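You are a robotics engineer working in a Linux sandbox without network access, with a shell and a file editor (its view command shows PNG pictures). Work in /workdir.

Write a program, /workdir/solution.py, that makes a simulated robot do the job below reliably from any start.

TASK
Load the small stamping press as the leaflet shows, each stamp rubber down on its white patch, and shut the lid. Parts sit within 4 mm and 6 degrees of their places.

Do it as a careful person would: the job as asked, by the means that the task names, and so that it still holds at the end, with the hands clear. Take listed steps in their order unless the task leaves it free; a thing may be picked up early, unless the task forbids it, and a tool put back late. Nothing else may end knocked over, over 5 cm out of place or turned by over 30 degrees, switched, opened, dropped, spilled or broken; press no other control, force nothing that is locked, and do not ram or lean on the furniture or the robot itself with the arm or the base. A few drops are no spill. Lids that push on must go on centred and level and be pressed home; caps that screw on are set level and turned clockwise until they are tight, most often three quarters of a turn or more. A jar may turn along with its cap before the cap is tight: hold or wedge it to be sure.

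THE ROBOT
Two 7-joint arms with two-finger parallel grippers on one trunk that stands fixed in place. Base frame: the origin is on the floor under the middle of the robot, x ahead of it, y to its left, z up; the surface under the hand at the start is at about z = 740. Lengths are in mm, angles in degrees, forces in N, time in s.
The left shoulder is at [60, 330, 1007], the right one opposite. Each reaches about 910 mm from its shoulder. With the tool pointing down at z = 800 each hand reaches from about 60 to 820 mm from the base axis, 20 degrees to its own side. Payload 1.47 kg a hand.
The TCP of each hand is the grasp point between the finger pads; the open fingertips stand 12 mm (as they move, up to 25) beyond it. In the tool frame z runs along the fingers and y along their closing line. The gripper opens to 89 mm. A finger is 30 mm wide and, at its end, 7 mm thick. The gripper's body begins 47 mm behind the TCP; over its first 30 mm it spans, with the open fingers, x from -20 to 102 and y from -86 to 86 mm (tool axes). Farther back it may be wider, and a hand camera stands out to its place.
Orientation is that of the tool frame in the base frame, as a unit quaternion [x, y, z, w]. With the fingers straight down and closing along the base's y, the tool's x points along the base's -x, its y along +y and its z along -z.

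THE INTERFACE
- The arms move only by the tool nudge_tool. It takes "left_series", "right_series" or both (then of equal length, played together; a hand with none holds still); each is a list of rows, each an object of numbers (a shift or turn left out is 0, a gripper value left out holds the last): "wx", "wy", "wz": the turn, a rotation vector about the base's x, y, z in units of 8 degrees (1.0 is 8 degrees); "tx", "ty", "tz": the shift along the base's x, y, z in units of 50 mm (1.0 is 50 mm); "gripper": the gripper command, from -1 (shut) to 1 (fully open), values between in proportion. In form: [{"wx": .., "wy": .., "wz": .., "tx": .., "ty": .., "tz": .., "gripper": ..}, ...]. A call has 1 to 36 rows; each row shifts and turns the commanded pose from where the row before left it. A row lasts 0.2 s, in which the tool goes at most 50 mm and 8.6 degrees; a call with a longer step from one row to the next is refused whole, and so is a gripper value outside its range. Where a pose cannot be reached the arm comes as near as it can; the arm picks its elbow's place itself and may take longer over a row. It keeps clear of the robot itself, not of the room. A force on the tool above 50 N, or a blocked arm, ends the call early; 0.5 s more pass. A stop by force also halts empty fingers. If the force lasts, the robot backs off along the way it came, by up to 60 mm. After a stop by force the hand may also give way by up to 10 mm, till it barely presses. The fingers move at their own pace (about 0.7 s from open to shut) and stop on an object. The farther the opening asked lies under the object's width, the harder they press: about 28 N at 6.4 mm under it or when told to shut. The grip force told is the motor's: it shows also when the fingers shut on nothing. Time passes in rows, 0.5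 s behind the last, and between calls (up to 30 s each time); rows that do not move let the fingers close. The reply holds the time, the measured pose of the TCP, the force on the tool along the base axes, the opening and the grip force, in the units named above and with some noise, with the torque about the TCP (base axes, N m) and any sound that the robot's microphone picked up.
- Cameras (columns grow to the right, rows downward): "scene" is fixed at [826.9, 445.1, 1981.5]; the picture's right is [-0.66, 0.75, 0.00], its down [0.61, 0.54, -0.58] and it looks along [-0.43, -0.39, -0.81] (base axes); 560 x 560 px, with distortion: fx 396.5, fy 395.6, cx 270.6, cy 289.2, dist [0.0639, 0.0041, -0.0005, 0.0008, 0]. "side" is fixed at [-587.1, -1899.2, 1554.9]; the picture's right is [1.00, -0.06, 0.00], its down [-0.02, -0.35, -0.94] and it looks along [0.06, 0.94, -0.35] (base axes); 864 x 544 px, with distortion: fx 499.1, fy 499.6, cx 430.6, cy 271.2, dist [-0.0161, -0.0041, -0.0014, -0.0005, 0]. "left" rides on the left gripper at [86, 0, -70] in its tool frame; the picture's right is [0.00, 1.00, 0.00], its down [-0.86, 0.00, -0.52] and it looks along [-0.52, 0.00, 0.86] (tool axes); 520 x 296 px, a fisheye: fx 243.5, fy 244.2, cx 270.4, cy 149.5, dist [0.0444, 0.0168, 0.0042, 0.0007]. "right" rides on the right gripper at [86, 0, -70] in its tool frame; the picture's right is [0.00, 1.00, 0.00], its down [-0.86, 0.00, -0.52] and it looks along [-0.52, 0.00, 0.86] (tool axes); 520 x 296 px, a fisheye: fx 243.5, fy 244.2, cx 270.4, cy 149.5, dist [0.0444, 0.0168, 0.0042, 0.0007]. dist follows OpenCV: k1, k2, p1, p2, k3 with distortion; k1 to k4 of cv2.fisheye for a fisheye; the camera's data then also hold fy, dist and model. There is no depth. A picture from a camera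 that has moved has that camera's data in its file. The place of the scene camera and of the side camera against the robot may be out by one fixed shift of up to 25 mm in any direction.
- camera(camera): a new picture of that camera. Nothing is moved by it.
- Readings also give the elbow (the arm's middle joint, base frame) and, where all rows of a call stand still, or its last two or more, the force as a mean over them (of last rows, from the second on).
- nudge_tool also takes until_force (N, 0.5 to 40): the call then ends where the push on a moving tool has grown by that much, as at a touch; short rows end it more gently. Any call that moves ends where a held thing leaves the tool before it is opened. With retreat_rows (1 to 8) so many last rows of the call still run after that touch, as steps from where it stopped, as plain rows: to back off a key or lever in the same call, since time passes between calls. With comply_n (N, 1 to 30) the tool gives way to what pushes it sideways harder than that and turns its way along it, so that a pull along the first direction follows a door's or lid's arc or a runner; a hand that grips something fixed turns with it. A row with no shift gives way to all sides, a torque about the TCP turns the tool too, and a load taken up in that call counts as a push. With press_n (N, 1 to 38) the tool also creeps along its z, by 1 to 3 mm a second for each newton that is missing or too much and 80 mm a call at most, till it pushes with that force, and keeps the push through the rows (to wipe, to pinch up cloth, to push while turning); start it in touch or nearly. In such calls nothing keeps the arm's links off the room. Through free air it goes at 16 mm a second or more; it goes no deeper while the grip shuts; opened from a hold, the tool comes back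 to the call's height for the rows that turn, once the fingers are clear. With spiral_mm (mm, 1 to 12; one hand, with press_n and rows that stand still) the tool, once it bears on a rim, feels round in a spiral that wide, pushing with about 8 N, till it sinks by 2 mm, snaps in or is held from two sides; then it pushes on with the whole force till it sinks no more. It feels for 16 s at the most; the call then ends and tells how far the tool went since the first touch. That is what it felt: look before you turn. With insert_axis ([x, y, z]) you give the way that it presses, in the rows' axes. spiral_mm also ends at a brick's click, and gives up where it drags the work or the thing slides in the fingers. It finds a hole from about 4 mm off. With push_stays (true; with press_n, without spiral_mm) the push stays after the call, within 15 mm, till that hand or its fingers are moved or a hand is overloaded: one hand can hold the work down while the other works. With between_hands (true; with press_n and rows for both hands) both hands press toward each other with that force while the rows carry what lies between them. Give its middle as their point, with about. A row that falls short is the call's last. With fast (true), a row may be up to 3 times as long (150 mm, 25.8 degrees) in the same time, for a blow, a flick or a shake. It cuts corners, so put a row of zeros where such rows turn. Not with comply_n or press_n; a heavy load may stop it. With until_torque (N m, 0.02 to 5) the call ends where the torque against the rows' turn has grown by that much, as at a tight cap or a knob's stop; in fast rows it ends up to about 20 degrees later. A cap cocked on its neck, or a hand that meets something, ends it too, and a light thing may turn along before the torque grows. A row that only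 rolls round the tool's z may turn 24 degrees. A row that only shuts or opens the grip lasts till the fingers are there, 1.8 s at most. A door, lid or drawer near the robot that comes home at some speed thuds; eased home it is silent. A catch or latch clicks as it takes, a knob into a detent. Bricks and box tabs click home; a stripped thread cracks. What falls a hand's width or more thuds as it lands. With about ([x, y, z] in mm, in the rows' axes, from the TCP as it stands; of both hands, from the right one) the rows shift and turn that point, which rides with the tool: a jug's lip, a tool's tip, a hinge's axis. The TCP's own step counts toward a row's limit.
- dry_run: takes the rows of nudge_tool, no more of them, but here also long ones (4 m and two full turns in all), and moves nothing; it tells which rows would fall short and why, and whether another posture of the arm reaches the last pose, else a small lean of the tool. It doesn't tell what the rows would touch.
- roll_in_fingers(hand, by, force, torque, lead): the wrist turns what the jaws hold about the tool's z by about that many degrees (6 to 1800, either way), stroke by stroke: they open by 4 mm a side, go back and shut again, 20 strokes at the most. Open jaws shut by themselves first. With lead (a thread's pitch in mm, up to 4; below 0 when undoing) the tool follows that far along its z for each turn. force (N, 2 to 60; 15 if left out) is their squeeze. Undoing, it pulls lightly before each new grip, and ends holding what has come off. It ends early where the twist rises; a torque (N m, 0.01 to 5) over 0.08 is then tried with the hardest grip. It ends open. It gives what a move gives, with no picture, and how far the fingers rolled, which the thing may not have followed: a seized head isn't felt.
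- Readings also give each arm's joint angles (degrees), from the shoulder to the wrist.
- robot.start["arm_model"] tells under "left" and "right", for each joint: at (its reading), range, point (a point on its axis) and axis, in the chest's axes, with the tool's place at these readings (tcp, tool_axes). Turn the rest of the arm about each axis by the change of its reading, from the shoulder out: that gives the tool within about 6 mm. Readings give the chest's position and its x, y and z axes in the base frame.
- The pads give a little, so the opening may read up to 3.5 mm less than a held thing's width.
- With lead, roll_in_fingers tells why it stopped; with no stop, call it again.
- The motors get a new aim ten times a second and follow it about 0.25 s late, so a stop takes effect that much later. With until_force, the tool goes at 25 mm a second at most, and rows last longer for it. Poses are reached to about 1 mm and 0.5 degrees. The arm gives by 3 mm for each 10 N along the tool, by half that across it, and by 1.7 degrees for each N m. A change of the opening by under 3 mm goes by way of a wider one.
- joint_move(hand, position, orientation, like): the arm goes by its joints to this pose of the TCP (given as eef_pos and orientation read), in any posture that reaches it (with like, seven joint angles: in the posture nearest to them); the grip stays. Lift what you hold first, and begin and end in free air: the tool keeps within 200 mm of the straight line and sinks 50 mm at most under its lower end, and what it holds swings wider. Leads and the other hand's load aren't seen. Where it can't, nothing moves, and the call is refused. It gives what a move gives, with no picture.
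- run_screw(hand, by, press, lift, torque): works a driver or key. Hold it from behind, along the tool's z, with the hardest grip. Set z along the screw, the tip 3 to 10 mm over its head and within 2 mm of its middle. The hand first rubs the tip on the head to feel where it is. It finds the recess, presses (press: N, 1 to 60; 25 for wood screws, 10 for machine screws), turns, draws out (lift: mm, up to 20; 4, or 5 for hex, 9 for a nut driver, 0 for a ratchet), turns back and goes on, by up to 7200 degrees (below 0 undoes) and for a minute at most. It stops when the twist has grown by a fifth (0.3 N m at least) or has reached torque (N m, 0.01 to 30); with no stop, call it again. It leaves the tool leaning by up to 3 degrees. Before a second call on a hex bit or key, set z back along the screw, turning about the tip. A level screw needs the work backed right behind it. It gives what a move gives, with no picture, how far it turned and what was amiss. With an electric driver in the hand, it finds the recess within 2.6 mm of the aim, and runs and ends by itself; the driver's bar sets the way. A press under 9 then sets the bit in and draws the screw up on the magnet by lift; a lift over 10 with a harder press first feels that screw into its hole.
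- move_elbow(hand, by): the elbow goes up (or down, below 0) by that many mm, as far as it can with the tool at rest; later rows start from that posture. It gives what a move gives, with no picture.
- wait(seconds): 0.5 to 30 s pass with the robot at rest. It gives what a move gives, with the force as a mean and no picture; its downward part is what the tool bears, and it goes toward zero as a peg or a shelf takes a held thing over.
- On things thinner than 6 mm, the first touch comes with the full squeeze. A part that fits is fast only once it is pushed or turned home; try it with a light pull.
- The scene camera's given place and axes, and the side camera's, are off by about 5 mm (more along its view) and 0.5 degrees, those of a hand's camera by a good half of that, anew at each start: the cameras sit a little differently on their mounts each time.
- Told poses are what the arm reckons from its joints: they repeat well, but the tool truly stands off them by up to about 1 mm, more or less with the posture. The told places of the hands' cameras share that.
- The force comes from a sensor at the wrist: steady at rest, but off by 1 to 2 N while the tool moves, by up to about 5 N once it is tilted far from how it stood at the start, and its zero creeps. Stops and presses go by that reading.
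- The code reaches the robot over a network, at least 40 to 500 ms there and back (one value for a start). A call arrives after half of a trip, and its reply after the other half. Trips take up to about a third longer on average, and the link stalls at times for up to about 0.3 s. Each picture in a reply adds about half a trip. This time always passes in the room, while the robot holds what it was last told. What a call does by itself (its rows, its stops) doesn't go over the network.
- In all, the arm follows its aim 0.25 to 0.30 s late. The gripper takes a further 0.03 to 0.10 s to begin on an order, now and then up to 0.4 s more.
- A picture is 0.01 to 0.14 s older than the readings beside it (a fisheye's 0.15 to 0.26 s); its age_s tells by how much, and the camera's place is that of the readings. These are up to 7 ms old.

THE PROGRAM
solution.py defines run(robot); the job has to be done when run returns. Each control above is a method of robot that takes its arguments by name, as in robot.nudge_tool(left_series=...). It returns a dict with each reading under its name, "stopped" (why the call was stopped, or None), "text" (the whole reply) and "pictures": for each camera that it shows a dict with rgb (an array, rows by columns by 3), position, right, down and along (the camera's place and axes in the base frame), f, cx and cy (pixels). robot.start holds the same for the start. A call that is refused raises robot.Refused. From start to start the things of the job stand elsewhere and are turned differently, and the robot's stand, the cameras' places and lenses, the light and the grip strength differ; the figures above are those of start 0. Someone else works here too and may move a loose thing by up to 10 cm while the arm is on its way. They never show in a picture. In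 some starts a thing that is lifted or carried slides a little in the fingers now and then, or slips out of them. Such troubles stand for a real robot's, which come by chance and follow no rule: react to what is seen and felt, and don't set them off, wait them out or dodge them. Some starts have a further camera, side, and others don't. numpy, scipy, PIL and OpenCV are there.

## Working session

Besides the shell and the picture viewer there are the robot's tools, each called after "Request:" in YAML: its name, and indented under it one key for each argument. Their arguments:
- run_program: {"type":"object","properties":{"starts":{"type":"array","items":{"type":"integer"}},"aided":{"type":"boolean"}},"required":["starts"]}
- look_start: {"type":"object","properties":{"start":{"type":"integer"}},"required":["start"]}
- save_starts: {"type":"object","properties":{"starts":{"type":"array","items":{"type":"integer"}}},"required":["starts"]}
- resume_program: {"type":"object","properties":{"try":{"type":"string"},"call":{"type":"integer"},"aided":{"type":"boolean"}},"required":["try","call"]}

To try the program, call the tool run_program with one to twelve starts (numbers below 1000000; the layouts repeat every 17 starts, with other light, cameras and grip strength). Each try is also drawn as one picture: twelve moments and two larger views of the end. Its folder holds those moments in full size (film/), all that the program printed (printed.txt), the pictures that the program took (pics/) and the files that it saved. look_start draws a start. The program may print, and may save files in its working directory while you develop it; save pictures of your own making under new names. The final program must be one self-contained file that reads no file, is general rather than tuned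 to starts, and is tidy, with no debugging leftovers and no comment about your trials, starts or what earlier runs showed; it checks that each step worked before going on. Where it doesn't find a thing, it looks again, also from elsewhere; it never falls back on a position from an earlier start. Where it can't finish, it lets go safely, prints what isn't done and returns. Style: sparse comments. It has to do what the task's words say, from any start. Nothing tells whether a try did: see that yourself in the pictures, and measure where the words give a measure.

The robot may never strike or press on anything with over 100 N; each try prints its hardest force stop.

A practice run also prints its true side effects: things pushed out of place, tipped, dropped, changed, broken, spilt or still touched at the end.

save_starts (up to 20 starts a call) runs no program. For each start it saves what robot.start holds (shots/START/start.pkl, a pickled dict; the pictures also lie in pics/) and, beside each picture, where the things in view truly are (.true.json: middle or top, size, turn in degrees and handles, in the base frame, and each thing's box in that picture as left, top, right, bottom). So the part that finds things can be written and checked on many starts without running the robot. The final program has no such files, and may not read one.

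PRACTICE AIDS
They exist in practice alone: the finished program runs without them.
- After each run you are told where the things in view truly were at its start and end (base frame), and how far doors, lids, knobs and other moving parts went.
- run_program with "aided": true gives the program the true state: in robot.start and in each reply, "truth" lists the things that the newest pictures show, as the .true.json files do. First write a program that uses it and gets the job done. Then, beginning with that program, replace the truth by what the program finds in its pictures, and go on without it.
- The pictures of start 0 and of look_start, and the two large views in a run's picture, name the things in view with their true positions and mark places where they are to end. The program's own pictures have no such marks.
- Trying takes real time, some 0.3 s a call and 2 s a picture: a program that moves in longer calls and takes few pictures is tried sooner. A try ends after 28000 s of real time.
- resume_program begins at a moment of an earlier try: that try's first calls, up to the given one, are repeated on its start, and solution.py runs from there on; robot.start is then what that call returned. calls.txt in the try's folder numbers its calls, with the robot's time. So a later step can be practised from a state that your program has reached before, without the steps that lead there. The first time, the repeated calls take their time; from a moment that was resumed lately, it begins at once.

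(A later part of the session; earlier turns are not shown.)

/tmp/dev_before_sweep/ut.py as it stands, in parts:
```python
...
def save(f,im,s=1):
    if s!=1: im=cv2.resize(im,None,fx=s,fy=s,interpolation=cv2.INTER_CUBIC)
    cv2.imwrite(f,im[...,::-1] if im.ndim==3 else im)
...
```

View /workdir/runs/120_start1149/film.png

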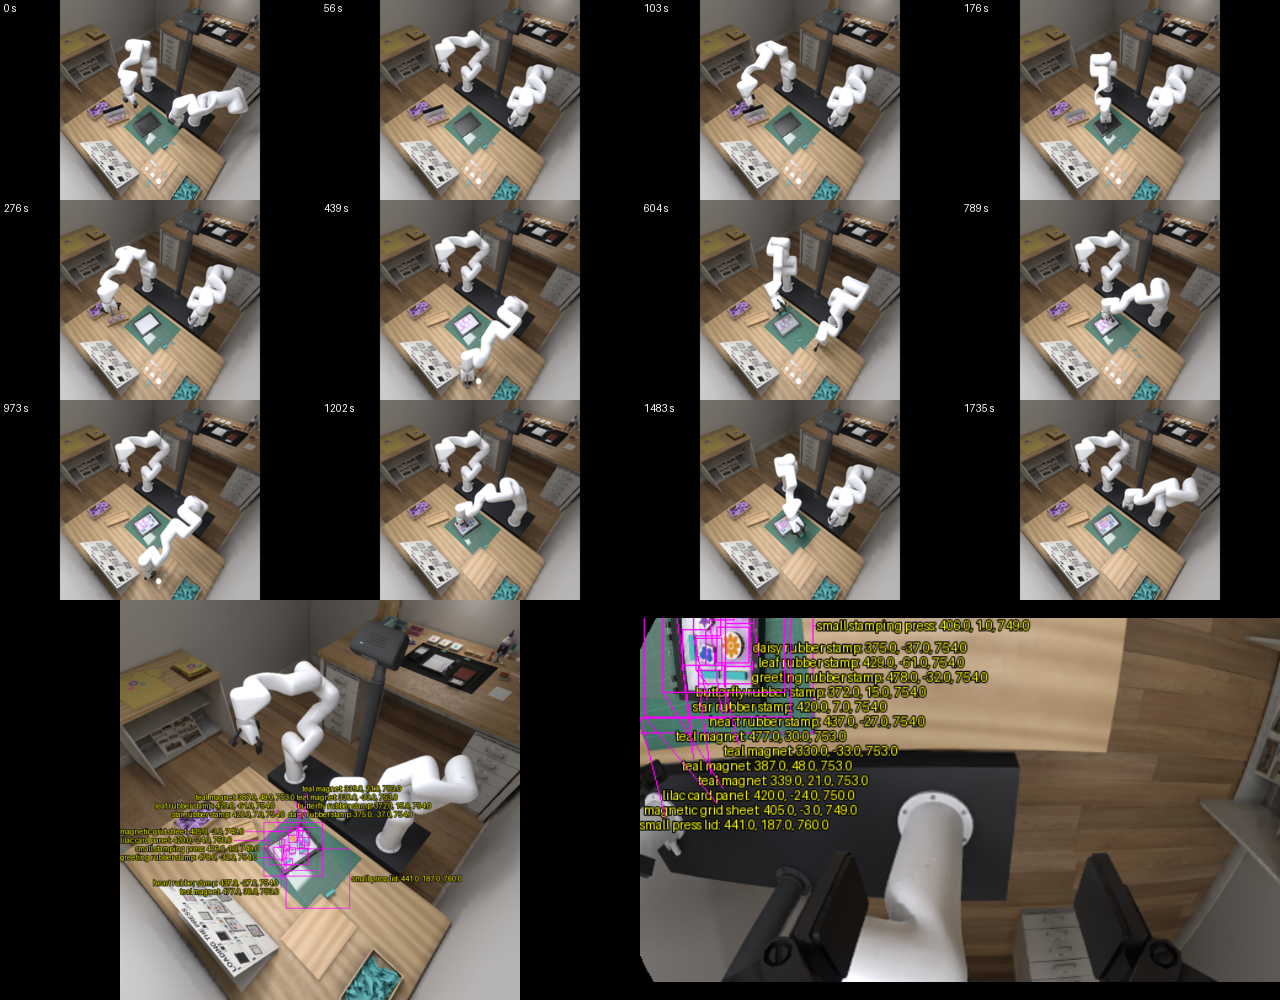

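```bash
cd /workdir; cmp solution.py /tmp/solution_final_f.py && echo same; wc -l solution.py; cat runs/120_start1149/printed.txt; ls runs/120_start1149/pics | wc -l; ls runs/120_start1149/pics | tail -80 | tr '\n' ' '; echo; head -5 runs/120_start1149/calls.txt; wc -l runs/120_start1149/calls.txt
```

```text
same
2263 solution.py
Not done: stamps, shutting the lid (the greeting stamp is not to be found).
428
855_left.json 855_left.png 858_left.json 858_left.png 861_left.json 861_left.png 864_left.json 864_left.png 867_left.json 867_left.png 870_left.json 870_left.png 873_left.json 873_left.png 876_left.json 876_left.png 879_left.json 879_left.png 882_left.json 882_left.png 885_left.json 885_left.png 889_left.json 889_left.png 892_left.json 892_left.png 895_left.json 895_left.png 898_left.json 898_left.png 901_left.json 901_left.png 904_left.json 904_left.png 907_left.json 907_left.png 912_right.json 912_right.png 925_left.json 925_left.png 928_left.json 928_left.png 942_right.json 942_right.png 945_right.json 945_right.png 948_right.json 948_right.png 951_right.json 951_right.png 954_right.json 954_right.png 957_right.json 957_right.png 960_right.json 960_right.png 963_right.json 963_right.png 967_left.json 967_left.png 970_left.json 970_left.png 975_right.json 975_right.png 978_right.json 978_right.png 981_right.json 981_right.png 984_right.json 984_right.png 987_right.json 987_right.png 990_right.json 990_right.png 993_right.json 993_right.png 996_right.json 996_right.png 999_right.json 999_right.png 
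1 0.2 s camera
2 0.5 s camera
3 4.2 s joint_move
4 6.4 s joint_move
5 7.7 s wait
1021 runs/120_start1149/calls.txt
```

```bash
cd /workdir; cat dev/p3c.py
```

```text
# ---------------------------------------------------------------- the magnets and stamps

class Parts:
    def __init__(self, bench, lid):
        self.bench, self.lid = bench, lid
        self.known, self.placed, self.mistaken, self.last_seen = [], bench.placed, [], {}
        for view in bench.overview:
            if view.arm is bench.left:
                self.spot(view, view.onto(view.centre, TABLE), 320)
        self.board = np.median([part.pose.p for part in self.known if part.kind is not MAGNET] or [np.zeros(3)], 0)
        pointed = [part for part in self.known if part.kind in (HEART, BUTTERFLY)]
        if pointed:
            self.last_seen = dict.fromkeys(KINDS, [max(pointed, key=lambda p: p.score).pose])
        for part in self.known:
            part.pose = self.as_before(part.kind, part.pose)
        TRACE("known", bench.left, [(p.kind.name[2:7], round(p.score, 2), *p.pose.p[:2].round().tolist()) for p in self.known])

    # what lies where

    def as_before(self, kind, pose):
        """Of the poses that look the same, the one that keeps a stamp's top side."""
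        return kind.like(pose, min(self.last_seen.get(kind, [pose]), key=lambda seen: seen.gap(pose)[0]))

    def loose(self, *kinds):
        return [part for part in self.known if part not in self.placed.values() and (part.kind in kinds or not kinds)]

    def goal(self, place):
        """A magnet keeps a little off the card, so as not to land on its edge."""
        aside = np.abs(place.pose.R[:, 1]) * 1.6 * (place.kind is MAGNET)
        return self.bench.press @ self.bench.card.toward(CORNERED, 0.5) @ (place.pose + aside)

    def in_well(self, point):
        return (np.abs(self.bench.press.inv @ point)[:2] < FRAME).all()

    def overlap(self, part):
        """How far the part reaches over the card's edge."""
        card = Box(self.bench.press @ self.bench.card + Z * CARD_TOP, (*CARD.half[:2], 20))
        return -card.distance(part.corners()).min()

    def from_lid(self, points):
        return np.min([Column(box.corners()).beside(points) for box in self.bench.lid_boxes(OPEN)], 0)

    def covered(self, part, margin=2.0):
        return not part.on_lid and self.from_lid(part.corners()).min() < margin

    def columns(self, without=None):
        """What the fingers have to keep clear of."""
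        press = self.bench.press
        boxes = [Box(press @ Pose.flat(*(side * (FRAME + WELL) / 2), RIM - 8), (*np.where(side, 8, FRAME), 8))
                 for side in np.r_[np.eye(2), -np.eye(2)]]
        boxes += [self.bench.room["tray"], *(self.bench.lid_boxes(OPEN) if self.bench.lid_angle == OPEN else ())]
        return [Column(thing.corners()) for thing in boxes + self.known if thing and thing is not without]

    def look_alike(self, kind, points):
        """Whether the points meet the leaflet's pictures, the napkins or the lid's teal tab."""
        tab = self.bench.lid_boxes(self.bench.lid_angle)[1] if kind is MAGNET else None
        boxes = self.bench.room["leaflet"], self.bench.room["tray"], tab
        return any(box.distance(points).min() < 2 for box in boxes if box)

    def spot(self, view, near, radius, also=()):
        """Notes the missing parts that the view shows."""
        near = np.r_[near[:2], TABLE + 8]
        for kind in dict.fromkeys([*(place.kind for place in PLACES if place not in self.placed), *also]):
            for score, pose in kind.spot(view, near, radius)[:10]:
                if self.look_alike(kind, np.linspace(pose.p + 4 * Z, view.camera().p, 150)):
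                    continue
                if any(k is kind and np.linalg.norm(pose.p - p) < 12 for k, p in self.mistaken):
                    continue
                rivals = [part for part in self.known if part.pose.gap(pose)[0] < 16]
                if all(score > part.score for part in rivals):
                    self.known = [part for part in self.known if part not in rivals]
                    self.known.append(Part(kind, self.as_before(kind, pose), score))
        for kind in KINDS:
            for part in sorted(self.loose(kind), key=lambda p: -p.score)[6 if kind is MAGNET else 2:]:
                self.known.remove(part)

    def look_around(self, point, turn=180, also=()):
        view = self.bench.look_over(point, turn, 260)
        if view is not None:
            self.spot(view, point, 230, also)
            TRACE("around", view.arm, point[:2], [(p.kind.name[2:7], round(p.score, 2), *p.pose.p[:2].round().tolist()) for p in self.loose() if p.score < 1])

    def close_views(self, part, turn):
        """Two pictures from either side of the part."""
        point, options = part.pose.p, []
        for rank, arm in enumerate(self.bench.arms_for(point)):
            for lean, flip in itertools.product((0, 20, 35), (0, 180)):
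                if not options or min(option[0] for option in options) > 2 * rank + lean / 20:
                    R = outward(arm, point, lean) @ rot(Z, part.pose.yaw + turn + flip) @ DOWN
                    tools = [Pose(point + R @ vec(-22, side, -75), R) for side in (-45, 45)]
                    tools = [tool + Z * max(0, RIM + 14 - (tool @ finger_points(89))[:, 2].min()) for tool in tools]
                    plan = arm.plan(tools, 89)
                    if plan:
                        options.append((plan[0] + 2 * rank + lean / 20, arm, plan[1], tools))
        if not options:
            return None
        _, arm, q, tools = min(options, key=lambda option: option[0])
        arm.travel(tools[0], q)
        first = arm.look()
        arm.follow(tools[1])
        return [first, arm.look()]

    def inspect(self, part):
        """Measures the part and its neighbours from close by; forgets what is not there."""
        for turn in (0, 50, -70):
            views, tray = self.close_views(part, turn), self.bench.room["tray"]
            if views and self.in_well(part.pose.p):
                self.bench.track_press(views[1])
            if views and tray and tray.distance(part.pose.p) < 50:
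                self.bench.room["tray"] = fit_tray(views, [tray.pose])
            found = views and locate(views, part.kind, part.pose, 30)
            TRACE("inspect", views and views[0].arm, part.kind.name, found and (found[0].p, round(found[0].yaw), found[0].R[2], round(found[1], 2)))
            if found:
                break
        if not found or self.look_alike(part.kind, found[0].p) or any(
                other.pose.gap(found[0])[0] < 6 for other in self.placed.values() if other is not part):
            self.known.remove(part)
            return False
        part.blocked = part.blocked if part.pose.gap(found[0])[0] < 5 else ()
        part.pose, part.score = levelled(found[0]), 1.0
        for other in self.loose():
            if other is not part and other.score < 1 and other.pose.gap(part.pose)[0] < 65:
                found = locate(views, other.kind, other.pose, 15)
                if found and found[0].gap(part.pose)[0] > 6:
                    other.pose, other.score = levelled(found[0]), 1.0
                elif other.score < 0.7:
                    self.known.remove(other)
        return True

    def find(self, place):
        """A loose part for that place, freshly measured; of those in the well, the nearest."""
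        def promise(part):
            away = part.pose.gap(self.goal(place))[0] if self.in_well(part.pose.p) else np.inf
            return part.score >= 0.65, not self.covered(part, 20), -away, part.score

        kind, rounds = place.kind, [self.bench.press.p]
        rounds += [vec(x, y, 0) for x, y in ((620, 220), (580, 430), (420, 280), (720, 60), (430, 20))]
        spots, self.mistaken = [*rounds, "lid", vec(740, 380, 0), vec(560, -220, 0), "again", *rounds], []
        for step in range(40):
            if self.loose(*kind.sides):
                part = max(self.loose(*kind.sides), key=promise)
                likely = part.score > 0.65
                if self.inspect(part):
                    return part
                self.mistaken.append((part.kind, part.pose.p))
                if likely:
                    self.look_around(part.pose.p, also=kind.sides)
            elif not spots:
                break
            elif not isinstance(spot := spots.pop(0), str):
                self.look_around(spot, 180 if step % 2 else 110, kind.sides)
            elif spot == "lid":
                self.uncover()
            else:
                self.mistaken = []
        raise Trouble(f"{kind.name} is not to be found")

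    @cached_property
    def bare(self):
        """The edge of the stamps' board hardly shows, so all around the stamps is left out."""
        points = plane((530, 150), (250, 350), 5, TABLE)
        off_board = np.linalg.norm(points - self.board, axis=-1) > 240
        return points[off_board & np.any([plain(view, points) for view in self.bench.overview], 0)]

    def clearings(self, near):
        """Free spots of the bench, the nearest first."""
        room = [Column(box.corners()) for box in self.bench.room.values() if box] + self.columns()
        gaps = [column.beside(self.bare) for column in room] + [self.from_lid(self.bare) - 10]
        spots = self.bare[np.min(gaps, 0) > 50]
        spots = spots[np.argsort(np.linalg.norm((spots - near)[:, :2], axis=1))]
        for _ in range(14):
            if len(spots):
                yield spots[0]
                spots = spots[np.linalg.norm(spots - spots[0], axis=1) > 70]

    # moving one part

    def plan(self, part, goals, grips=None, arms=None):
        """The handiest way to bring the part to one of the goals, or None. The fingers swing wide as they let go."""
        columns, options, best = self.columns(part), [], (np.inf, None)
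        around = [column for column in columns if not part.on_lid or column.top > part.pose.p[2] + 4]
        for grip in grips or part.grips():
            fingers, take = finger_points(grip.width + 5), part.pose @ grip.tool
            spare = min([9] + [column.distance(take @ fingers) for column in around])
            risk = 15 * part.risk(take @ fingers)
            for goal in goals if spare > -0.5 else ():
                gap, swing = (min([9] + [column.distance(goal @ grip.tool @ points) for column in columns])
                              for points in (fingers, finger_points(grip.width + 14)))
                if gap > 0:
                    cost = (grip.cost + risk + max(0, 5 - spare) / 2 + max(0, 2 - gap) + max(0, 1 - swing)
                            + abs(part.pose.gap(goal)[1]) / 360)
                    opening = grip.width + 5 + np.clip(2 * spare - 3, 0, 0 if part.blocked else 4)
                    options.append((cost, grip, goal, opening))
        for cost, grip, goal, opening in sorted(options, key=lambda option: option[0]):
            if cost > best[0] - 0.3:
                break
            take, put, height = part.pose @ grip.tool, goal @ grip.tool, self.carry_height(part.pose.p, goal.p)
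            for rank, arm in enumerate(arms or self.bench.arms_for(part.pose.p)):
                plan = arm.plan([take + Z * 40, take, *carried(take, put, grip, height), put, put + Z * 45], opening)
                if plan and cost + plan[0] + rank < best[0]:
                    best = cost + plan[0] + rank, Move(arm, plan[1], grip, goal, opening, height)
        return best[1]

    def carry_height(self, start, end):
        """As low as the way allows."""
        tall = [box for box in self.bench.room.values() if box and box.top > LID_TOP + 6]
        for height in (max(783, start[2] + 15, end[2] + 25), 835):
            way = np.linspace(np.r_[start[:2], height], np.r_[end[:2], height], 30)
            if all(d.min() >= min(42, d[0] - 2, d[-1] - 2) for d in (box.distance(way) for box in tall)):
                return height
        return 900

    @staticmethod
    def refit(view, part):
        """The part's pose in one picture, or None if it is not about where it was."""
        pose, share = fit_marks([view], part.pose, part.kind.marks, (4, 4, 0, 0, 0, 4), (5, 3, 2))
        TRACE("refit", view.arm, part.kind.name, share, *part.pose.gap(pose))
        return pose if share > 0.5 else None

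    def pick(self, part, move):
        """Returns the tool's pose at the grip."""
        arm, grip, take = move.arm, move.grip, part.pose @ move.grip.tool
        arm.grip(move.opening)
        arm.travel(take + Z * 40, move.q)
        view = arm.look()
        with_press = self.in_well(part.pose.p) and self.bench.track_press(view)
        pose = self.refit(view, part)
        part.doubted = not part.doubted and (pose is None or part.pose.gap(pose)[0] > 3.5)
        if part.doubted:
            raise Miss(f"{part.kind.name} is no longer there")
        if with_press and pose:
            take = pose @ grip.tool
        arm.follow(take + Z * 20, speed=60)
        arm.trim(take + Z * 20)
        if arm.follow(take + Z * 9, speed=12, guard=2) or arm.touch(-Z * 18, speed=5) is not None:
            floor = arm.pose.p[2] + part.kind.tip_gap - take.p[2]
        else:
            floor = 0.0
        TRACE("down", arm, floor, grip.width, move.opening, grip.cost)
        if floor < 4.5:
            take += Z * min(max(floor, -1.5), floor / 2 + 1)
            arm.follow(take, speed=15)
            if -4.5 < arm.grip(0) - grip.width < 2.5:
                arm.loaded = True
                TRACE("held", arm)
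                return take
            arm.grip(move.opening)
        part.blocked += (take @ finger_points(move.opening),)
        arm.follow(arm.aim + Z * 45, speed=60)
        raise Miss(f"the fingers got no hold of {part.kind.name}")

    def hold_check(self, part, move, stop):
        """A part that is gone may have fallen anywhere on the way."""
        arm = move.arm
        if stop or arm.opening < move.grip.width - 5:
            TRACE("lost", arm, stop)
            last = arm.pose @ move.grip.tool.inv
            self.last_seen[part.kind] = [part.pose.toward(last, share) for share in np.linspace(0, 1, 9)]
            part.pose, arm.loaded = Pose.flat(*last.p[:2], TABLE + 8, last.yaw), arm.opening >= move.grip.width - 5
            arm.let_go()
            raise Miss(f"{part.kind.name} slipped from the fingers")

    def release(self, arm):
        """Lets go from a little higher where the fingers' swing then passes over a neighbour."""
        swung = arm.pose @ finger_points(round(arm.opening) + 18)
        others = [Column(other.corners()) for other in self.placed.values()]
        rise = next((up for up in range(6) if all(other.distance(swung + Z * up) > 0.5 for other in others)), 0)
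        TRACE("release", arm, rise)
        if rise:
            arm.follow(arm.aim + Z * rise, speed=20)
        arm.grip(arm.opening + 5)
        arm.loaded = False
        arm.follow(arm.aim + Z * 12, speed=20)
        arm.follow(arm.aim + Z * 38, speed=100)

    def set_down(self, part, move, put, unsure):
        """Lets the part go where it touches down. Returns False, still holding it, if it touches much too early.
        A magnet is let go just over the grid sheet: it jolts all the sheets if it snaps on while it is held."""
        arm = move.arm
        if arm.follow(put + Z * unsure, speed=15, guard=2) and arm.opening > move.grip.width - 5:
            return False
        if part.kind is MAGNET and self.in_well(put.p):
            arm.trim(put + Z * unsure, 0.3)
        else:
            for force in (1.5, 2.5, 3.5):
                arm.touch(Z * (put.p[2] - 5 - arm.aim.p[2]), speed=3, force=force)
                if arm.pose.p[2] < put.p[2] + 1.2:
                    break
        TRACE("put", arm, arm.pose.p - put.p, arm.force)
        self.hold_check(part, move, None)
        part.pose, part.blocked = Pose(arm.pose.p, put.R) @ move.grip.tool.inv, ()
        self.last_seen[part.kind] = [part.pose]
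        self.release(arm)
        return True

    def shift(self, part, move):
        """Within the well, one picture places both the part and the press, so that its errors cancel."""
        arm, grip, in_press = move.arm, move.grip, self.in_well(move.goal.p)
        relative, brought = self.bench.press.inv @ move.goal, not self.in_well(part.pose.p)
        take, put = self.pick(part, move), move.goal @ grip.tool
        lifted, hover = carried(take, put, grip, move.height)
        self.hold_check(part, move, arm.follow(take + Z * 8, speed=20, guard=15))
        self.hold_check(part, move, arm.follow(lifted, hover, speed=120))
        free = True
        if in_press:
            if brought:
                free = self.bench.track_press(arm.look()) and move.goal.gap(self.bench.press @ relative)[0] < 15
            TRACE("hover", arm, free)
            put = self.bench.press @ relative @ grip.tool
        if free:
            self.hold_check(part, move, arm.follow(put + Z * 20, speed=40))
            arm.trim(put + Z * 20)
            if self.set_down(part, move, put, 6 if in_press else 14):
                part.pose.p[2] = move.goal.p[2] if in_press else part.pose.p[2]
                return
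        self.hold_check(part, move, arm.follow(hover, lifted, speed=120))
        if not self.set_down(part, move, take, 6):
            arm.let_go()
        self.bench.see_press()
        raise Miss(f"the place for {part.kind.name} was not free")

    # moving parts out of awkward places

    def set_aside(self, part, near, suits=lambda moved: True, turns=(0, 90, -90)):
        for spot in self.clearings(near):
            lying = rot(Z, part.pose.yaw) @ rot(X, 90 * np.sign(part.pose.R[2, 1]) * part.on_side)
            goals = [Pose(spot + Z * (6 if part.on_side else 4), rot(Z, turn) @ lying) for turn in turns]
            move = self.plan(part, goals, part.grips(by_the_end=True))
            if move and suits(move.goal):
                self.shift(part, move)
                return True
        return False

    def topple(self, part):
        """Tips a magnet that lies on its side so far that it falls flat when let go."""
        side = np.sign(part.pose.R[2, 1])
        for spot in self.clearings(part.pose.p):
            goals = [Pose(spot + Z * 7.5, rot(Z, yaw) @ rot(X, side * 35)) for yaw in range(0, 360, 45)]
            move = not part.blocked and self.plan(part, goals, [part.grip(90 + 90 * side, 0, -10)])
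            if move:
                self.shift(part, move)
                part.pose = Pose.flat(*part.pose.p[:2], part.pose.p[2] - 3.5, part.pose.yaw)
                return True
        return self.set_aside(part, vec(480, 250, 0))

    def turning(self, part):
        """A move that takes a stamp with the hand leaning one way and lets it go leaning the other way, or None.
        The right arm cannot lean that far across the body."""
        for spot in itertools.islice(self.clearings(part.pose.p), 3):
            for closing in np.add.outer(part.kind.grips, (0, 180)).flat:
                past_upright = rot(Z, part.pose.yaw + closing + 90) @ rot(Y, 110) @ rot(Z, 90 - closing)
                goals = [Pose(spot + Z * 37, rot(Z, turn) @ past_upright) for turn in (-10, 10, -40, 40)]
                if move := self.plan(part, goals, [part.grip(closing, -42)], [self.bench.left]):
                    return move
        return None

    def brush(self, point, way):
        """Passes the fingertips over the point, which lays down a stamp that has come to stand on its edge."""
        for arm, turn in itertools.product(self.bench.arms_for(point), (90, -90)):
            start = Pose(point - 26 * way + Z * (tip_reach(0) + 10), rot(Z, heading(way) + turn) @ DOWN)
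            if plan := arm.plan([start + Z * 50, start, start + 45 * way], 0):
                arm.grip(0)
                arm.travel(start + Z * 50, plan[1])
                if not arm.follow(start, speed=25, guard=3):
                    arm.follow(start + 45 * way, speed=25, guard=3)
                TRACE("brush", arm, arm.pose.p - start.p)
                arm.follow(arm.aim + Z * 50)
                return

    def turn_over(self, part):
        """A stamp that lies rubber up is brought into the open first, as the leaning hand needs room."""
        in_the_open = np.linalg.norm(part.pose.p - self.board) > 220 and not part.blocked
        if not (move := in_the_open and self.turning(part)):
            return self.set_aside(part, vec(480, 250, 0), turns=(50, -70, 140))
        self.shift(part, move)
        way = unit(part.pose.R[:, 2] * (1, 1, 0))
        part.kind, part.pose = part.kind.stamp, Pose.flat(*part.pose.p[:2], TABLE + 4, part.pose.yaw)
        self.brush(part.pose.p, way)
        part.pose += 15 * way
        return True

    def drag(self, part):
        """Draws a magnet that cannot be gripped nearer and away from what hems it in."""
        def freedom(shift):
            corners = part.corners() + shift
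            gaps = [box.distance(corners).min() for box in self.bench.room.values() if box]
            gaps += [column.beside(corners).min() for column in self.columns(part)]
            return min(60, *gaps) - np.linalg.norm(corners[0] - self.bench.arms_for(corners[0])[0].chain.shoulder) / 2

        shift, press = max((rot(Z, turn) @ X * 35 for turn in range(0, 360, 30)), key=freedom), self.bench.press
        self.bench.slide(press.inv @ part.pose.p, part.corners()[:, 2].max(), press.R.T @ shift)
        part.pose += shift

    def uncover(self):
        """Moves away what lies under the open lid."""
        hidden = [part.pose.p for part in self.loose() if self.covered(part, 30)]
        point = np.mean(hidden or [self.bench.lid_boxes(OPEN)[1].pose.p], 0)
        with suppress(Miss), self.lid.raised(point):
            self.mistaken = []
            self.look_around(point)
            self.look_around(self.bench.lid_frame(OPEN) @ (0.75 * TAB), 150)
            for _ in range(10):
                hidden = [part for part in self.loose() if self.covered(part, 30)]
                if not hidden:
                    break
                part = max(hidden, key=lambda p: (-len(p.blocked), p.score))
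                with suppress(Miss):
                    if self.inspect(part) and self.covered(part, 30) and not self.set_aside(part, part.pose.p):
                        self.known.remove(part)
                        self.mistaken.append((part.kind, part.pose.p))

    # the places

    def stamped(self):
        return any(place.kind is not MAGNET for place in self.placed)

    def sits(self, part, place, within):
        """Measured both from the card and from the press. The card is placed less surely once stamps cover it."""
        goals = [self.bench.press @ card @ place.pose for card in (self.bench.card, CORNERED)]
        distance, turn = np.abs([goal.gap(part.kind.like(part.pose, goal)) for goal in goals]).max(0)
        overlap = self.overlap(part) if part.kind is MAGNET else 0
        TRACE("sits", None, part.kind.name, distance, turn, part.pose.p[2] - place.pose.p[2], overlap)
        return (distance < within and turn < 1.5 * within and overlap < (2.2 if self.stamped() else 0.1)
                and not part.tilted and abs(part.pose.p[2] - place.pose.p[2]) < 3)

    def check(self, view, part, place, within):
        """Looks from close by unless the one picture leaves room to spare. A lifted magnet takes the grid sheet
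        along, so one that sat well is only taken from beside the stamps if it is off by more than a picture's error."""
        if part.kind is MAGNET:
            within = 3.6 + 0.9 * (place in self.placed and self.stamped())
        pose = self.refit(view, part)
        part.pose = pose or part.pose
        if pose and self.sits(part, place, within - 0.6):
            return True
        return self.inspect(part) and self.sits(part, place, within)

    def review(self, within):
        """Strikes off the parts that are out of place. The card is put right first, as long as it is bare."""
        if self.stamped():
            view = self.bench.see_card()
        else:
            view = self.bench.corner_card(2.2 if len(self.placed) == 4 else 1.2)
        for place, part in list(self.placed.items()):
            if not self.check(view, part, place, within):
                del self.placed[place]

    def fill(self, place):
        """Magnets that lie amiss in the well are taken out, and all is looked over before one is set again.
        The next aim makes up for a part of the miss along the card's edge."""
        shaken, lead = False, 0.0
        for attempt in range(14):
            try:
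                if shaken and not any(self.in_well(magnet.pose.p) for magnet in self.loose(MAGNET)):
                    shaken = False
                    self.review(3.4)
                part = self.find(place)
                turns = (0, 180) if place.kind is MAGNET else (0,)
                goals = [self.goal(place) @ Pose.flat(lead, 0, 0, turn) for turn in turns]
                if part.kind is MAGNET and self.in_well(part.pose.p):
                    shaken = True
                    if self.relay(part, goals):
                        continue
                awkward = self.covered(part) or part.on_side or part.upturned or part.tilted or part.blocked
                move = not awkward and self.plan(part, goals)
                if move:
                    self.shift(part, move)
                    view = move.arm.look()
                    self.bench.track_press(view)
                    if self.check(view, part, place, min(2.7 + 0.15 * attempt, 3.3)):
                        self.placed[place] = part
                        return
                    miss = self.goal(place).inv @ part.pose.p
                    if part.kind is MAGNET and np.linalg.norm(miss) < 5:
                        lead = np.clip(lead - 0.6 * miss[0], -2, 2)
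                        TRACE("lead", None, lead)
                elif not self.covered(part) and (self.topple(part) if part.on_side else
                                                 self.turn_over(part) if part.upturned else self.relay(part, goals)):
                    continue
                elif self.covered(part, 30):
                    self.uncover()
                elif part.kind is MAGNET:
                    self.drag(part)
            except Miss:
                TRACE("miss", None, str(sys.exc_info()[1]))
                continue
        raise Trouble(f"{place.kind.name} cannot be brought to its place")

    def relay(self, part, goals):
        """Puts the part where it can be gripped anew, perhaps by the other hand."""
        def suits(pose):
            known, self.known = self.known, [other for other in self.known if other is not part]
            move, self.known = self.plan(Part(part.kind, pose), goals), known
            return move is not None

        return self.set_aside(part, vec(460, (part.pose.p[1] + goals[0].p[1]) / 2, 0), suits)

    def load(self, places):
        for within in (3.0, 3.2, 3.4, 3.6, 3.7):
            for place in places:
                if place not in self.placed:
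                    self.fill(place)
            self.review(within)
            if len(self.placed) == len(places):
                return
        raise Trouble("the parts do not stay in their places")


def run(robot):
    bench = Bench(robot)
    lid = Lid(bench)
    steps = ["opening the lid", "foam pad", "grid sheet", "card", "magnets", "stamps", "shutting the lid"]
    TRACE("start", bench)
    try:
        bench.survey()
        sheets = Sheets(bench)
        lid.turn_to(OPEN)
        steps.pop(0)
        for sheet in (PAD, GRID, CARD):
            sheets.load(sheet)
            steps.pop(0)
        parts = Parts(bench, lid)
        parts.load(PLACES[:4])
        steps.pop(0)
        parts.load(PLACES)
        steps.pop(0)
        lid.turn_to(0.0)
        print("The press is loaded and shut.")
    except (Trouble, robot.Refused) as trouble:
        print(f"Not done: {', '.join(steps)} ({trouble}).")
    for arm in (bench.left, bench.right):
        with suppress(Trouble, robot.Refused):
            arm.let_go()
```

```bash
cd /workdir; cat dev/p2c.py
```

```text
# ---------------------------------------------------------------- finding the stamps and magnets

def ellipse(x, y, a, b, turn=0.0):
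    t = np.arange(0, 360, 10)
    return np.c_[a * cos(t), b * sin(t)] @ rot(Z, turn)[:2, :2].T + (x, y)


def bar(x0, y0, x1, y1, width):
    side = unit((y0 - y1, x1 - x0)) * width / 2
    return np.array([(x0, y0) + side, (x1, y1) + side, (x1, y1) - side, (x0, y0) - side])


def mirrored(*points):
    return np.array(list(points) + [(-x, y) for x, y in reversed(points) if x], float)


def paint(shapes, half, fine):
    """Fills polygons given in mm into a mask laid out like plane((0, 0), half, 1 / fine)."""
    mask = np.zeros([int(2 * h * fine) + 1 for h in half[::-1]], np.uint8)
    for shape in shapes:
        cv2.fillPoly(mask, [np.int32((shape + half) * fine * 16)], 1, shift=4)
    return mask


def contour_edges(mask, half, fine, height, spacing):
    edges = []
    for contour in cv2.findContours(mask, cv2.RETR_LIST, cv2.CHAIN_APPROX_NONE)[0]:
        points = np.c_[contour[:, 0] / fine - half, np.full(len(contour), height)]
        ahead, behind = np.roll(points, -fine // 2, 0) - points, points - np.roll(points, fine // 2, 0)
        for i in range(0, len(points), int(spacing * fine)):
            if len(points) > 2 * fine and unit(ahead[i]) @ unit(behind[i]) > 0.85:
                along = unit(ahead[i] + behind[i])
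                edges.append((points[i], along, np.cross(Z, along)))
    return np.array(edges)


class Kind:
    """A small part. Its frame is in its middle, with its top at z = 4 and its picture upright along y."""
    least_match, least_fit, rolls, tilts, tip_gap = 0.55, 0.55, (0,), (10, 12), 2.0

    def __init__(self, name, shape, grips, symmetry):
        self.name, self.shape, self.grips, self.symmetry = name, np.asarray(shape, float), grips, symmetry
        self.half = (int(np.linalg.norm(self.shape, axis=1).max()) + 5,) * 2
        self.sides = [self]

    def spot(self, view, near, radius, close=False):
        """Matches the part's top in a level cut through `near`. Returns (score, pose) pairs, best first."""
        step = 1.25 if close else 1.75
        n, size = int(self.half[0] / step), int(radius / step)
        values, seen = view.sample(plane(near, ((n + size) * step,) * 2, step, near[2] + 4), self.features(view))
        values = values.reshape(*seen.shape, -1)
        if not seen.any():
            return []
        values = np.where(seen[..., None], values - values[seen].mean(0), 0).astype(np.float32)
        squares, yaws, scores = (values ** 2).sum(2), np.arange(0, self.symmetry, 7.5), []
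        for yaw in yaws:
            turn = cv2.getRotationMatrix2D((8 * self.half[0],) * 2, -yaw, 1 / (8 * step))
            turn[:, 2] += n - 8 * self.half[0]
            weight, *looks = (cv2.warpAffine(layer, turn, (2 * n + 1,) * 2) for layer in self.templates(close))
            weight /= weight.sum()
            mean = cv2.filter2D(values, -1, weight).reshape(values.shape)
            spread = np.maximum(cv2.filter2D(squares, -1, weight) - (mean ** 2).sum(2), 0)[n:-n, n:-n]
            scores.append(np.zeros_like(spread))
            for look in map(np.atleast_3d, looks):
                pattern = look - np.tensordot(weight, look, 2)
                power = np.tensordot(weight, pattern ** 2, 2).sum()
                match = cv2.matchTemplate(values, pattern * weight[..., None], cv2.TM_CCORR)
                scores[-1] = np.maximum(scores[-1], match / np.sqrt(power * (spread + 0.04 * power)))
        best, which = np.max(scores, 0), np.argmax(scores, 0)
        peaks = (best > self.least_match) & (best == ndimage.maximum_filter(best, int(11 / step) | 1))
        found = [(float(best[r, c]), Pose.flat(*(near + vec(c - size, r - size, 0) * step), yaws[which[r, c]]))
                 for r, c in np.argwhere(peaks) if seen[r + n, c + n]]
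        return sorted(found, key=lambda f: -f[0])

    def like(self, pose, other):
        """The pose that looks the same as `pose` and is turned least from `other`."""
        turn = wrap(other.yaw - pose.yaw)
        return pose @ Pose.flat(0, 0, 0, turn - wrap(turn, self.symmetry))

    @staticmethod
    def doubt(views, pose):
        return 0.0


class Stamp(Kind):
    def __init__(self, name, shape, grips, symmetry, colour, ink, white=()):
        super().__init__(f"the {name} stamp", shape, grips, symmetry)
        self.colour = vec(*colour)
        self.body = paint([self.shape], self.half, 8)
        self.ink = paint(ink, self.half, 8) & ~paint(white, self.half, 8)
        self.edges = [contour_edges(mask, self.half[0], 8, 4, 1.5) for mask in (self.body, self.ink)]
        self.patch = contour_edges(paint([1.06 * self.shape], self.half, 8), self.half[0], 8, -4, 2)
        self.sides.append(Rubber(self))

    @staticmethod
    def features(view):
        return np.dstack([view.logs.mean(2), 1.5 * view.hue])

    @cache
    def templates(self, close):
        """The weights, then the stamp's look on wood, on the green mat and, from close by, in a glare."""
        layers = [cv2.dilate(self.body, cv2.getStructuringElement(cv2.MORPH_ELLIPSE, (25, 25)))]
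        for ground, pale in [((150, 120, 90), 0), ((60, 80, 65), 0.3)] + [((150, 120, 90), 0.5)] * close:
            blank = np.where(self.body[..., None], vec(215, 212, 200), ground)
            rgb = np.where(self.ink[..., None], self.colour + pale * (blank - self.colour), blank)
            logs = np.log(cv2.GaussianBlur(rgb, (0, 0), 6.25 if close else 8.75) + 12)
            layers.append(np.dstack([logs.mean(2), 1.5 * (logs[..., ::2] - logs[..., 1:2])]))
        return [layer.astype(np.float32) for layer in layers]

    def marks(self, view, pose, reach):
        white = view.rgb.min(2)
        return [find_edges(view, pose, self.edges[0], white, reach, 8),
                find_edges(view, pose, self.edges[1], -white, reach, 8)]

    def patch_marks(self, view, pose, reach):
        """Edges that a glare has washed out count less."""
        *found, visible = find_edges(view, pose, self.patch, -view.hue.min(-1), reach, 0.03)
        around, seen = view.sample(pose @ (self.patch[:, 0] + 2 * self.patch[:, 2]), view.rgb.min(2))
        return [(*found, max(len(found[0]), visible - 0.7 * (around[seen] > 240).sum()))]


class Rubber(Kind):
    """A stamp that lies rubber up."""
    least_match, tilts = 0.78, (1, 1)

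    def __init__(self, stamp):
        super().__init__(stamp.name, stamp.shape, stamp.grips, stamp.symmetry)
        self.stamp = stamp

    @staticmethod
    def features(view):
        return ramp(view.hue[..., 0], 0.22, 0.5)

    def spot(self, view, near, radius, close=False):
        """A plain red shape tells less than a picture does."""
        return [(0.8 * score, pose) for score, pose in super().spot(view, near, radius, close)]

    @cache
    def templates(self, close):
        weight = cv2.dilate(self.stamp.body, cv2.getStructuringElement(cv2.MORPH_ELLIPSE, (65, 65)))
        return weight.astype(np.float32), cv2.GaussianBlur(self.stamp.body.astype(np.float32), (0, 0), 8)

    def marks(self, view, pose, reach):
        return [find_edges(view, pose, self.stamp.edges[0], self.features(view), reach, 0.1)]


class Magnet(Kind):
    least_match, rolls, tilts, tip_gap = 0.5, (0, 90, -90), (1, 12), 3.0

    @staticmethod
    def features(view):
        red, _, blue = np.moveaxis(view.rgb * view.arm.gain, 2, 0)
        return (np.maximum(blue - red, 0) / 60).astype(np.float32)

    def spot(self, view, near, radius, close=False):
        """A faint match, as at the edge of the green mat, counts less."""
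        face, teal_face = plane((0, 0), (14, 2), 2, 4), self.features(view)
        found = [(score * float(ramp(view.sample(pose @ face, teal_face)[0].mean(), 0, 0.5)), pose)
                 for score, pose in super().spot(view, near, radius, close)]
        return sorted((f for f in found if f[0] > self.least_match), key=lambda f: -f[0])

    @cache
    def templates(self, close):
        body = paint([self.shape * (1, 0.75)], self.half, 8)
        weight = cv2.dilate(body, cv2.getStructuringElement(cv2.MORPH_ELLIPSE, (81, 81)))
        return weight.astype(np.float32), cv2.GaussianBlur(body.astype(np.float32), (0, 0), 12)

    def marks(self, view, pose, reach):
        """Only the teal face that points up shows clearly."""
        side = np.sign(pose.R[2, 1])
        edges = (outline((19.7, 5.75, 4), Z * 100, 1.5) if abs(pose.R[2, 1]) < 0.7
                 else outline((19.7, 6, 2.3), Y * side * 100, 1.5, Z * 1.5))
        return [find_edges(view, pose, edges, self.features(view), reach, 0.1)]

    @staticmethod
    def doubt(views, pose):
        """How far the upright faces of a magnet on its side differ from teal top and bare metal underside."""
        total = 0.0
        for view in views:
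            sight = unit(view.camera().p - pose.p) @ pose.R[:, 2]
            if abs(pose.R[2, 1]) > 0.7 and abs(sight) > 0.15:
                hue, _ = view.sample(pose @ plane((0, 0), (16, 2), 2, 4 * np.sign(sight)), view.hue)
                total += np.sign(sight) * (ramp(hue[..., 0], -0.3, 0.0).mean() - 0.5) * 0.2
        return total


def heart_shape():
    t = np.arange(0, 360, 6)
    return 0.69 * np.c_[16 * sin(t) ** 3, 13 * cos(t) - 5 * cos(2 * t) - 2 * cos(3 * t) - cos(4 * t)] + (0, 1.7)


def star_shape(*radii):
    t = 90 + np.arange(0, 360, 72 // len(radii))
    return np.c_[cos(t), sin(t)] * np.tile(radii, 5)[:, None]


def thank_you():
    stems = [(-27.2, -4.7, 3), (-22.5, -4.7, 4.7), (-18.6, -4.7, 1.4), (-15.8, -4.4, -1.6), (-12.2, -4.7, 1.2),
             (-8.4, -4.7, 1.9), (-4.5, -4.7, 1.4), (-0.8, -4.7, 4.7), (16.7, -3.6, 0.8), (20.3, -3.6, 0.8),
             (23.7, -4.2, 1.9), (27.7, -4.7, 1.9)]
    strokes = [(-28.5, 1.4, -25, 1.4, 0.9), (-22, 1, -19, 1.4, 1), (-16, 1.3, -12.5, 1.5, 0.9),
               (-16, -1.4, -12, -1.1, 0.8), (-16, -4.4, -12, -4.2, 0.8), (-8, 1, -5, 1.4, 1), (0, -1.6, 3.5, 1.7, 0.9),
               (1.2, -1.2, 4, -4.7, 1.7), (9.6, 1.9, 12.3, -4.2, 1.7), (14.6, 1.9, 11, -6.8, 0.9),
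               (17, 1.5, 20, 1.5, 0.9), (17, -4.3, 20, -4.3, 0.9), (24, -4.3, 27, -3.8, 1)]
    return [bar(x, low, x, high, 1.8) for x, low, high in stems] + [bar(*s) for s in strokes]


STAR = Stamp("star", star_shape(16), range(18, 180, 36), 72, (110, 55, 140), [star_shape(14.1, 6.3)])
BUTTERFLY = Stamp("butterfly", mirrored((16.9, 13), (17, 2), (11, -13)), (90,), 360, (55, 90, 165),
                  [ellipse(s * x, y, r, r) for s in (-1, 1) for x, y, r in ((7.4, 4.6, 6.8), (5.6, -4.9, 5.1))])
DAISY = Stamp("daisy", ellipse(0, 0, 20, 20), range(0, 180, 30), 45, (195, 120, 35),
              [ellipse(11.7 * cos(t), 11.7 * sin(t), 6.3, 4.2, t) for t in range(0, 360, 45)] + [ellipse(0, 0, 9, 9)],
              [np.r_[ellipse(0, 0, 5.6, 5.6)[[*range(36), 0]], ellipse(0, 0, 4.1, 4.1)[[*range(36), 0]]]])
GREETING = Stamp("greeting", mirrored((33, 9), (33, -9)), (90,), 360, (35, 35, 35), thank_you())
GREETING.tilts = 2.5, 12
LEAF = Stamp("leaf", mirrored((0, 20), (7, 12), (10, 0), (7, -12), (0, -20)), (14, 166), 180, (55, 115, 55),
             [ellipse(0, 0, 7.5, 17.4)], [bar(0, -18, 0, 18, 1), bar(-8, 0, 8, 0, 0.8)])
HEART = Stamp("heart", mirrored((8, 12.5), (13, 6.3), (10.7, -2.8), (0, -12.5)), (90,), 360, (185, 45, 75),
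              [heart_shape()])
MAGNET = Magnet("a magnet", mirrored((20, 6), (20, -6)), (90, 0), 180)


def crossing(views, points):
    """Where the lines of sight to the points come nearest each other, and how near."""
    eyes = [view.camera().p for view in views]
    across = [np.eye(3) - np.outer(d, d) for d in (unit(point - eye) for point, eye in zip(points, eyes))]
    middle = np.linalg.solve(sum(across), sum(a @ eye for a, eye in zip(across, eyes)))
    return middle, 2 * np.linalg.norm(across[0] @ (middle - eyes[0]))


def locate(views, kind, guess, radius):
    """The part's full pose from two close views, or None."""
    pairs = []
    for (s, a), (t, b) in itertools.product(*(kind.spot(view, guess.p, radius, True)[:4] for view in views)):
        top, gap = crossing(views, [a.p + 4 * Z, b.p + 4 * Z])
        if gap < 7 and TABLE - 6 < top[2] < TABLE + 40 and abs(wrap(a.yaw - b.yaw, min(kind.symmetry, 180))) < 25:
            pairs.append((s + t - np.linalg.norm(top - guess.p) / 100, Pose(top - 4 * Z, (a if s > t else b).R)))
    for _, pose in sorted(pairs, key=lambda f: -f[0])[:3]:
        starts = [pose @ Pose(np.zeros(3), rot(Z, turn)) for turn in ((0, 180) if kind is GREETING else (0,))]
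        starts += [pose @ Pose(vec(0, np.sign(roll) * 1.5, -2), rot(X, roll)) for roll in kind.rolls if roll]
        fits = [fit_marks(views, start, kind.marks, (5, 5, 6, *kind.tilts, 10), (8, 4, 2, 2)) for start in starts]
        pose, share = max(fits, key=lambda f: f[1] - kind.doubt(views, f[0]))
        if share > kind.least_fit:
            return kind.like(pose, guess), share
    return None
```

```bash
cd /workdir; awk '$2>1150 && $2<1400' runs/120_start1149/calls.txt | tr '\n' ';'; echo; ls runs/120_start1149/pics/*.png | sed 's/.*\///' | sort -n | awk -F_ '$1>640 && $1<830' | tr '\n' ' '
```

```text
669 1151.8 s nudge_tool;670 1153.0 s nudge_tool;671 1154.6 s nudge_tool;672 1155.7 s nudge_tool;673 1157.0 s wait;674 1157.2 s camera;675 1162.1 s joint_move;676 1163.4 s joint_move;677 1164.7 s wait;678 1164.9 s camera;679 1166.6 s nudge_tool;680 1167.8 s wait;681 1168.0 s camera;682 1170.0 s nudge_tool;683 1174.5 s joint_move;684 1175.8 s wait;685 1176.0 s camera;686 1177.3 s nudge_tool;687 1178.3 s nudge_tool;688 1179.2 s nudge_tool;689 1180.2 s nudge_tool;690 1182.0 s nudge_tool;691 1186.0 s nudge_tool;692 1186.9 s nudge_tool;693 1188.1 s nudge_tool;694 1189.5 s nudge_tool;695 1194.8 s nudge_tool;696 1196.1 s wait;697 1196.3 s camera;698 1197.8 s nudge_tool;699 1198.8 s nudge_tool;700 1199.8 s nudge_tool;701 1201.5 s nudge_tool;702 1205.0 s nudge_tool;703 1206.2 s nudge_tool;704 1207.9 s nudge_tool;705 1209.1 s nudge_tool;706 1210.3 s wait;707 1210.5 s camera;708 1214.2 s joint_move;709 1215.6 s nudge_tool;710 1216.8 s wait;711 1217.1 s camera;712 1220.1 s joint_move;713 1221.3 s wait;714 1221.5 s camera;715 1223.2 s nudge_tool;716 1224.5 s wait;717 1224.7 s camera;718 1227.7 s joint_move;719 1229.0 s wait;720 1229.2 s camera;721 1230.9 s nudge_tool;722 1232.1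 s wait;723 1232.3 s camera;724 1236.9 s joint_move;725 1238.1 s wait;726 1238.4 s camera;727 1239.9 s nudge_tool;728 1241.1 s wait;729 1241.3 s camera;730 1244.6 s joint_move;731 1245.8 s wait;732 1246.1 s camera;733 1250.8 s joint_move;734 1253.3 s joint_move;735 1254.5 s wait;736 1254.8 s camera;737 1256.5 s nudge_tool;738 1257.7 s wait;739 1257.9 s camera;740 1260.7 s joint_move;741 1262.0 s wait;742 1262.2 s camera;743 1263.9 s nudge_tool;744 1265.1 s wait;745 1265.3 s camera;746 1269.8 s joint_move;747 1271.0 s wait;748 1271.2 s camera;749 1272.7 s nudge_tool;750 1274.0 s wait;751 1274.2 s camera;752 1278.7 s joint_move;753 1279.9 s wait;754 1280.2 s camera;755 1281.8 s nudge_tool;756 1283.1 s wait;757 1283.3 s camera;758 1288.0 s joint_move;759 1289.2 s wait;760 1289.5 s camera;761 1291.0 s nudge_tool;762 1292.2 s wait;763 1292.4 s camera;764 1299.3 s joint_move;765 1300.6 s wait;766 1300.8 s camera;767 1302.5 s nudge_tool;768 1303.7 s wait;769 1303.9 s camera;770 1308.4 s joint_move;771 1309.7 s wait;772 1309.9 s camera;773 1315.3 s joint_move;774 1317.5 s joint_move;775 1318.8 s wait;776 1319.0 s camera;777 1324.0 s joint_move;778 1325.2 s wait;779 1325.5 s camera;780 1331.1 s joint_move;781 1332.3 s wait;782 1332.5 s camera;783 1334.4 s nudge_tool;784 1335.6 s wait;785 1335.8 s camera;786 1340.5 s joint_move;787 1341.7 s wait;788 1341.9 s camera;789 1343.6 s nudge_tool;790 1344.8 s wait;791 1345.1 s camera;792 1348.1 s joint_move;793 1349.3 s wait;794 1349.6 s camera;795 1351.2 s nudge_tool;796 1352.5 s wait;797 1352.7 s camera;798 1355.5 s joint_move;799 1356.7 s wait;800 1356.9 s camera;801 1361.9 s joint_move;802 1363.1 s wait;803 1363.3 s camera;804 1368.3 s joint_move;805 1369.5 s wait;806 1369.8 s camera;807 1377.6 s joint_move;808 1378.8 s wait;809 1379.1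 s camera;810 1380.9 s nudge_tool;811 1382.1 s wait;812 1382.4 s camera;813 1386.8 s joint_move;814 1388.0 s wait;815 1388.2 s camera;816 1389.7 s nudge_tool;817 1391.0 s wait;818 1391.2 s camera;819 1395.6 s joint_move;820 1396.8 s wait;821 1397.1 s camera;822 1398.8 s nudge_tool;
651_left.png 661_left.png 664_left.png 667_left.png 670_left.png 673_left.png 677_left.png 687_left.png 698_left.png 701_left.png 704_left.png 708_left.png 721_left.png 732_left.png 736_left.png 739_left.png 743_left.png 755_left.png 766_left.png 770_left.png 773_left.png 776_left.png 779_left.png 782_left.png 785_left.png 788_left.png 791_left.png 795_right.png 798_right.png 801_right.png 805_right.png 808_right.png 811_right.png 814_right.png 817_right.png 820_right.png 823_right.png 826_right.png 829_right.png 
```

```bash
cd /workdir; python3 - <<'E'
from PIL import Image, ImageDraw
import glob,re
fs=sorted(glob.glob('runs/120_start1149/pics/*.png'),key=lambda f:int(re.findall(r'/(\d+)_',f)[-1]))
fs=[f for f in fs if 735<=int(re.findall(r'/(\d+)_',f)[-1])<=815]
W=Image.new('RGB',(520*3,296*6))
for i,f in enumerate(fs[:18]):
    im=Image.open(f).convert('RGB'); ImageDraw.Draw(im).text((5,5),f.split('/')[-1],fill=(255,0,0))
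    W.paste(im,(520*(i%3),296*(i//3)))
W.save('/tmp/m1149.png')
E
```

```text
(no output)
```

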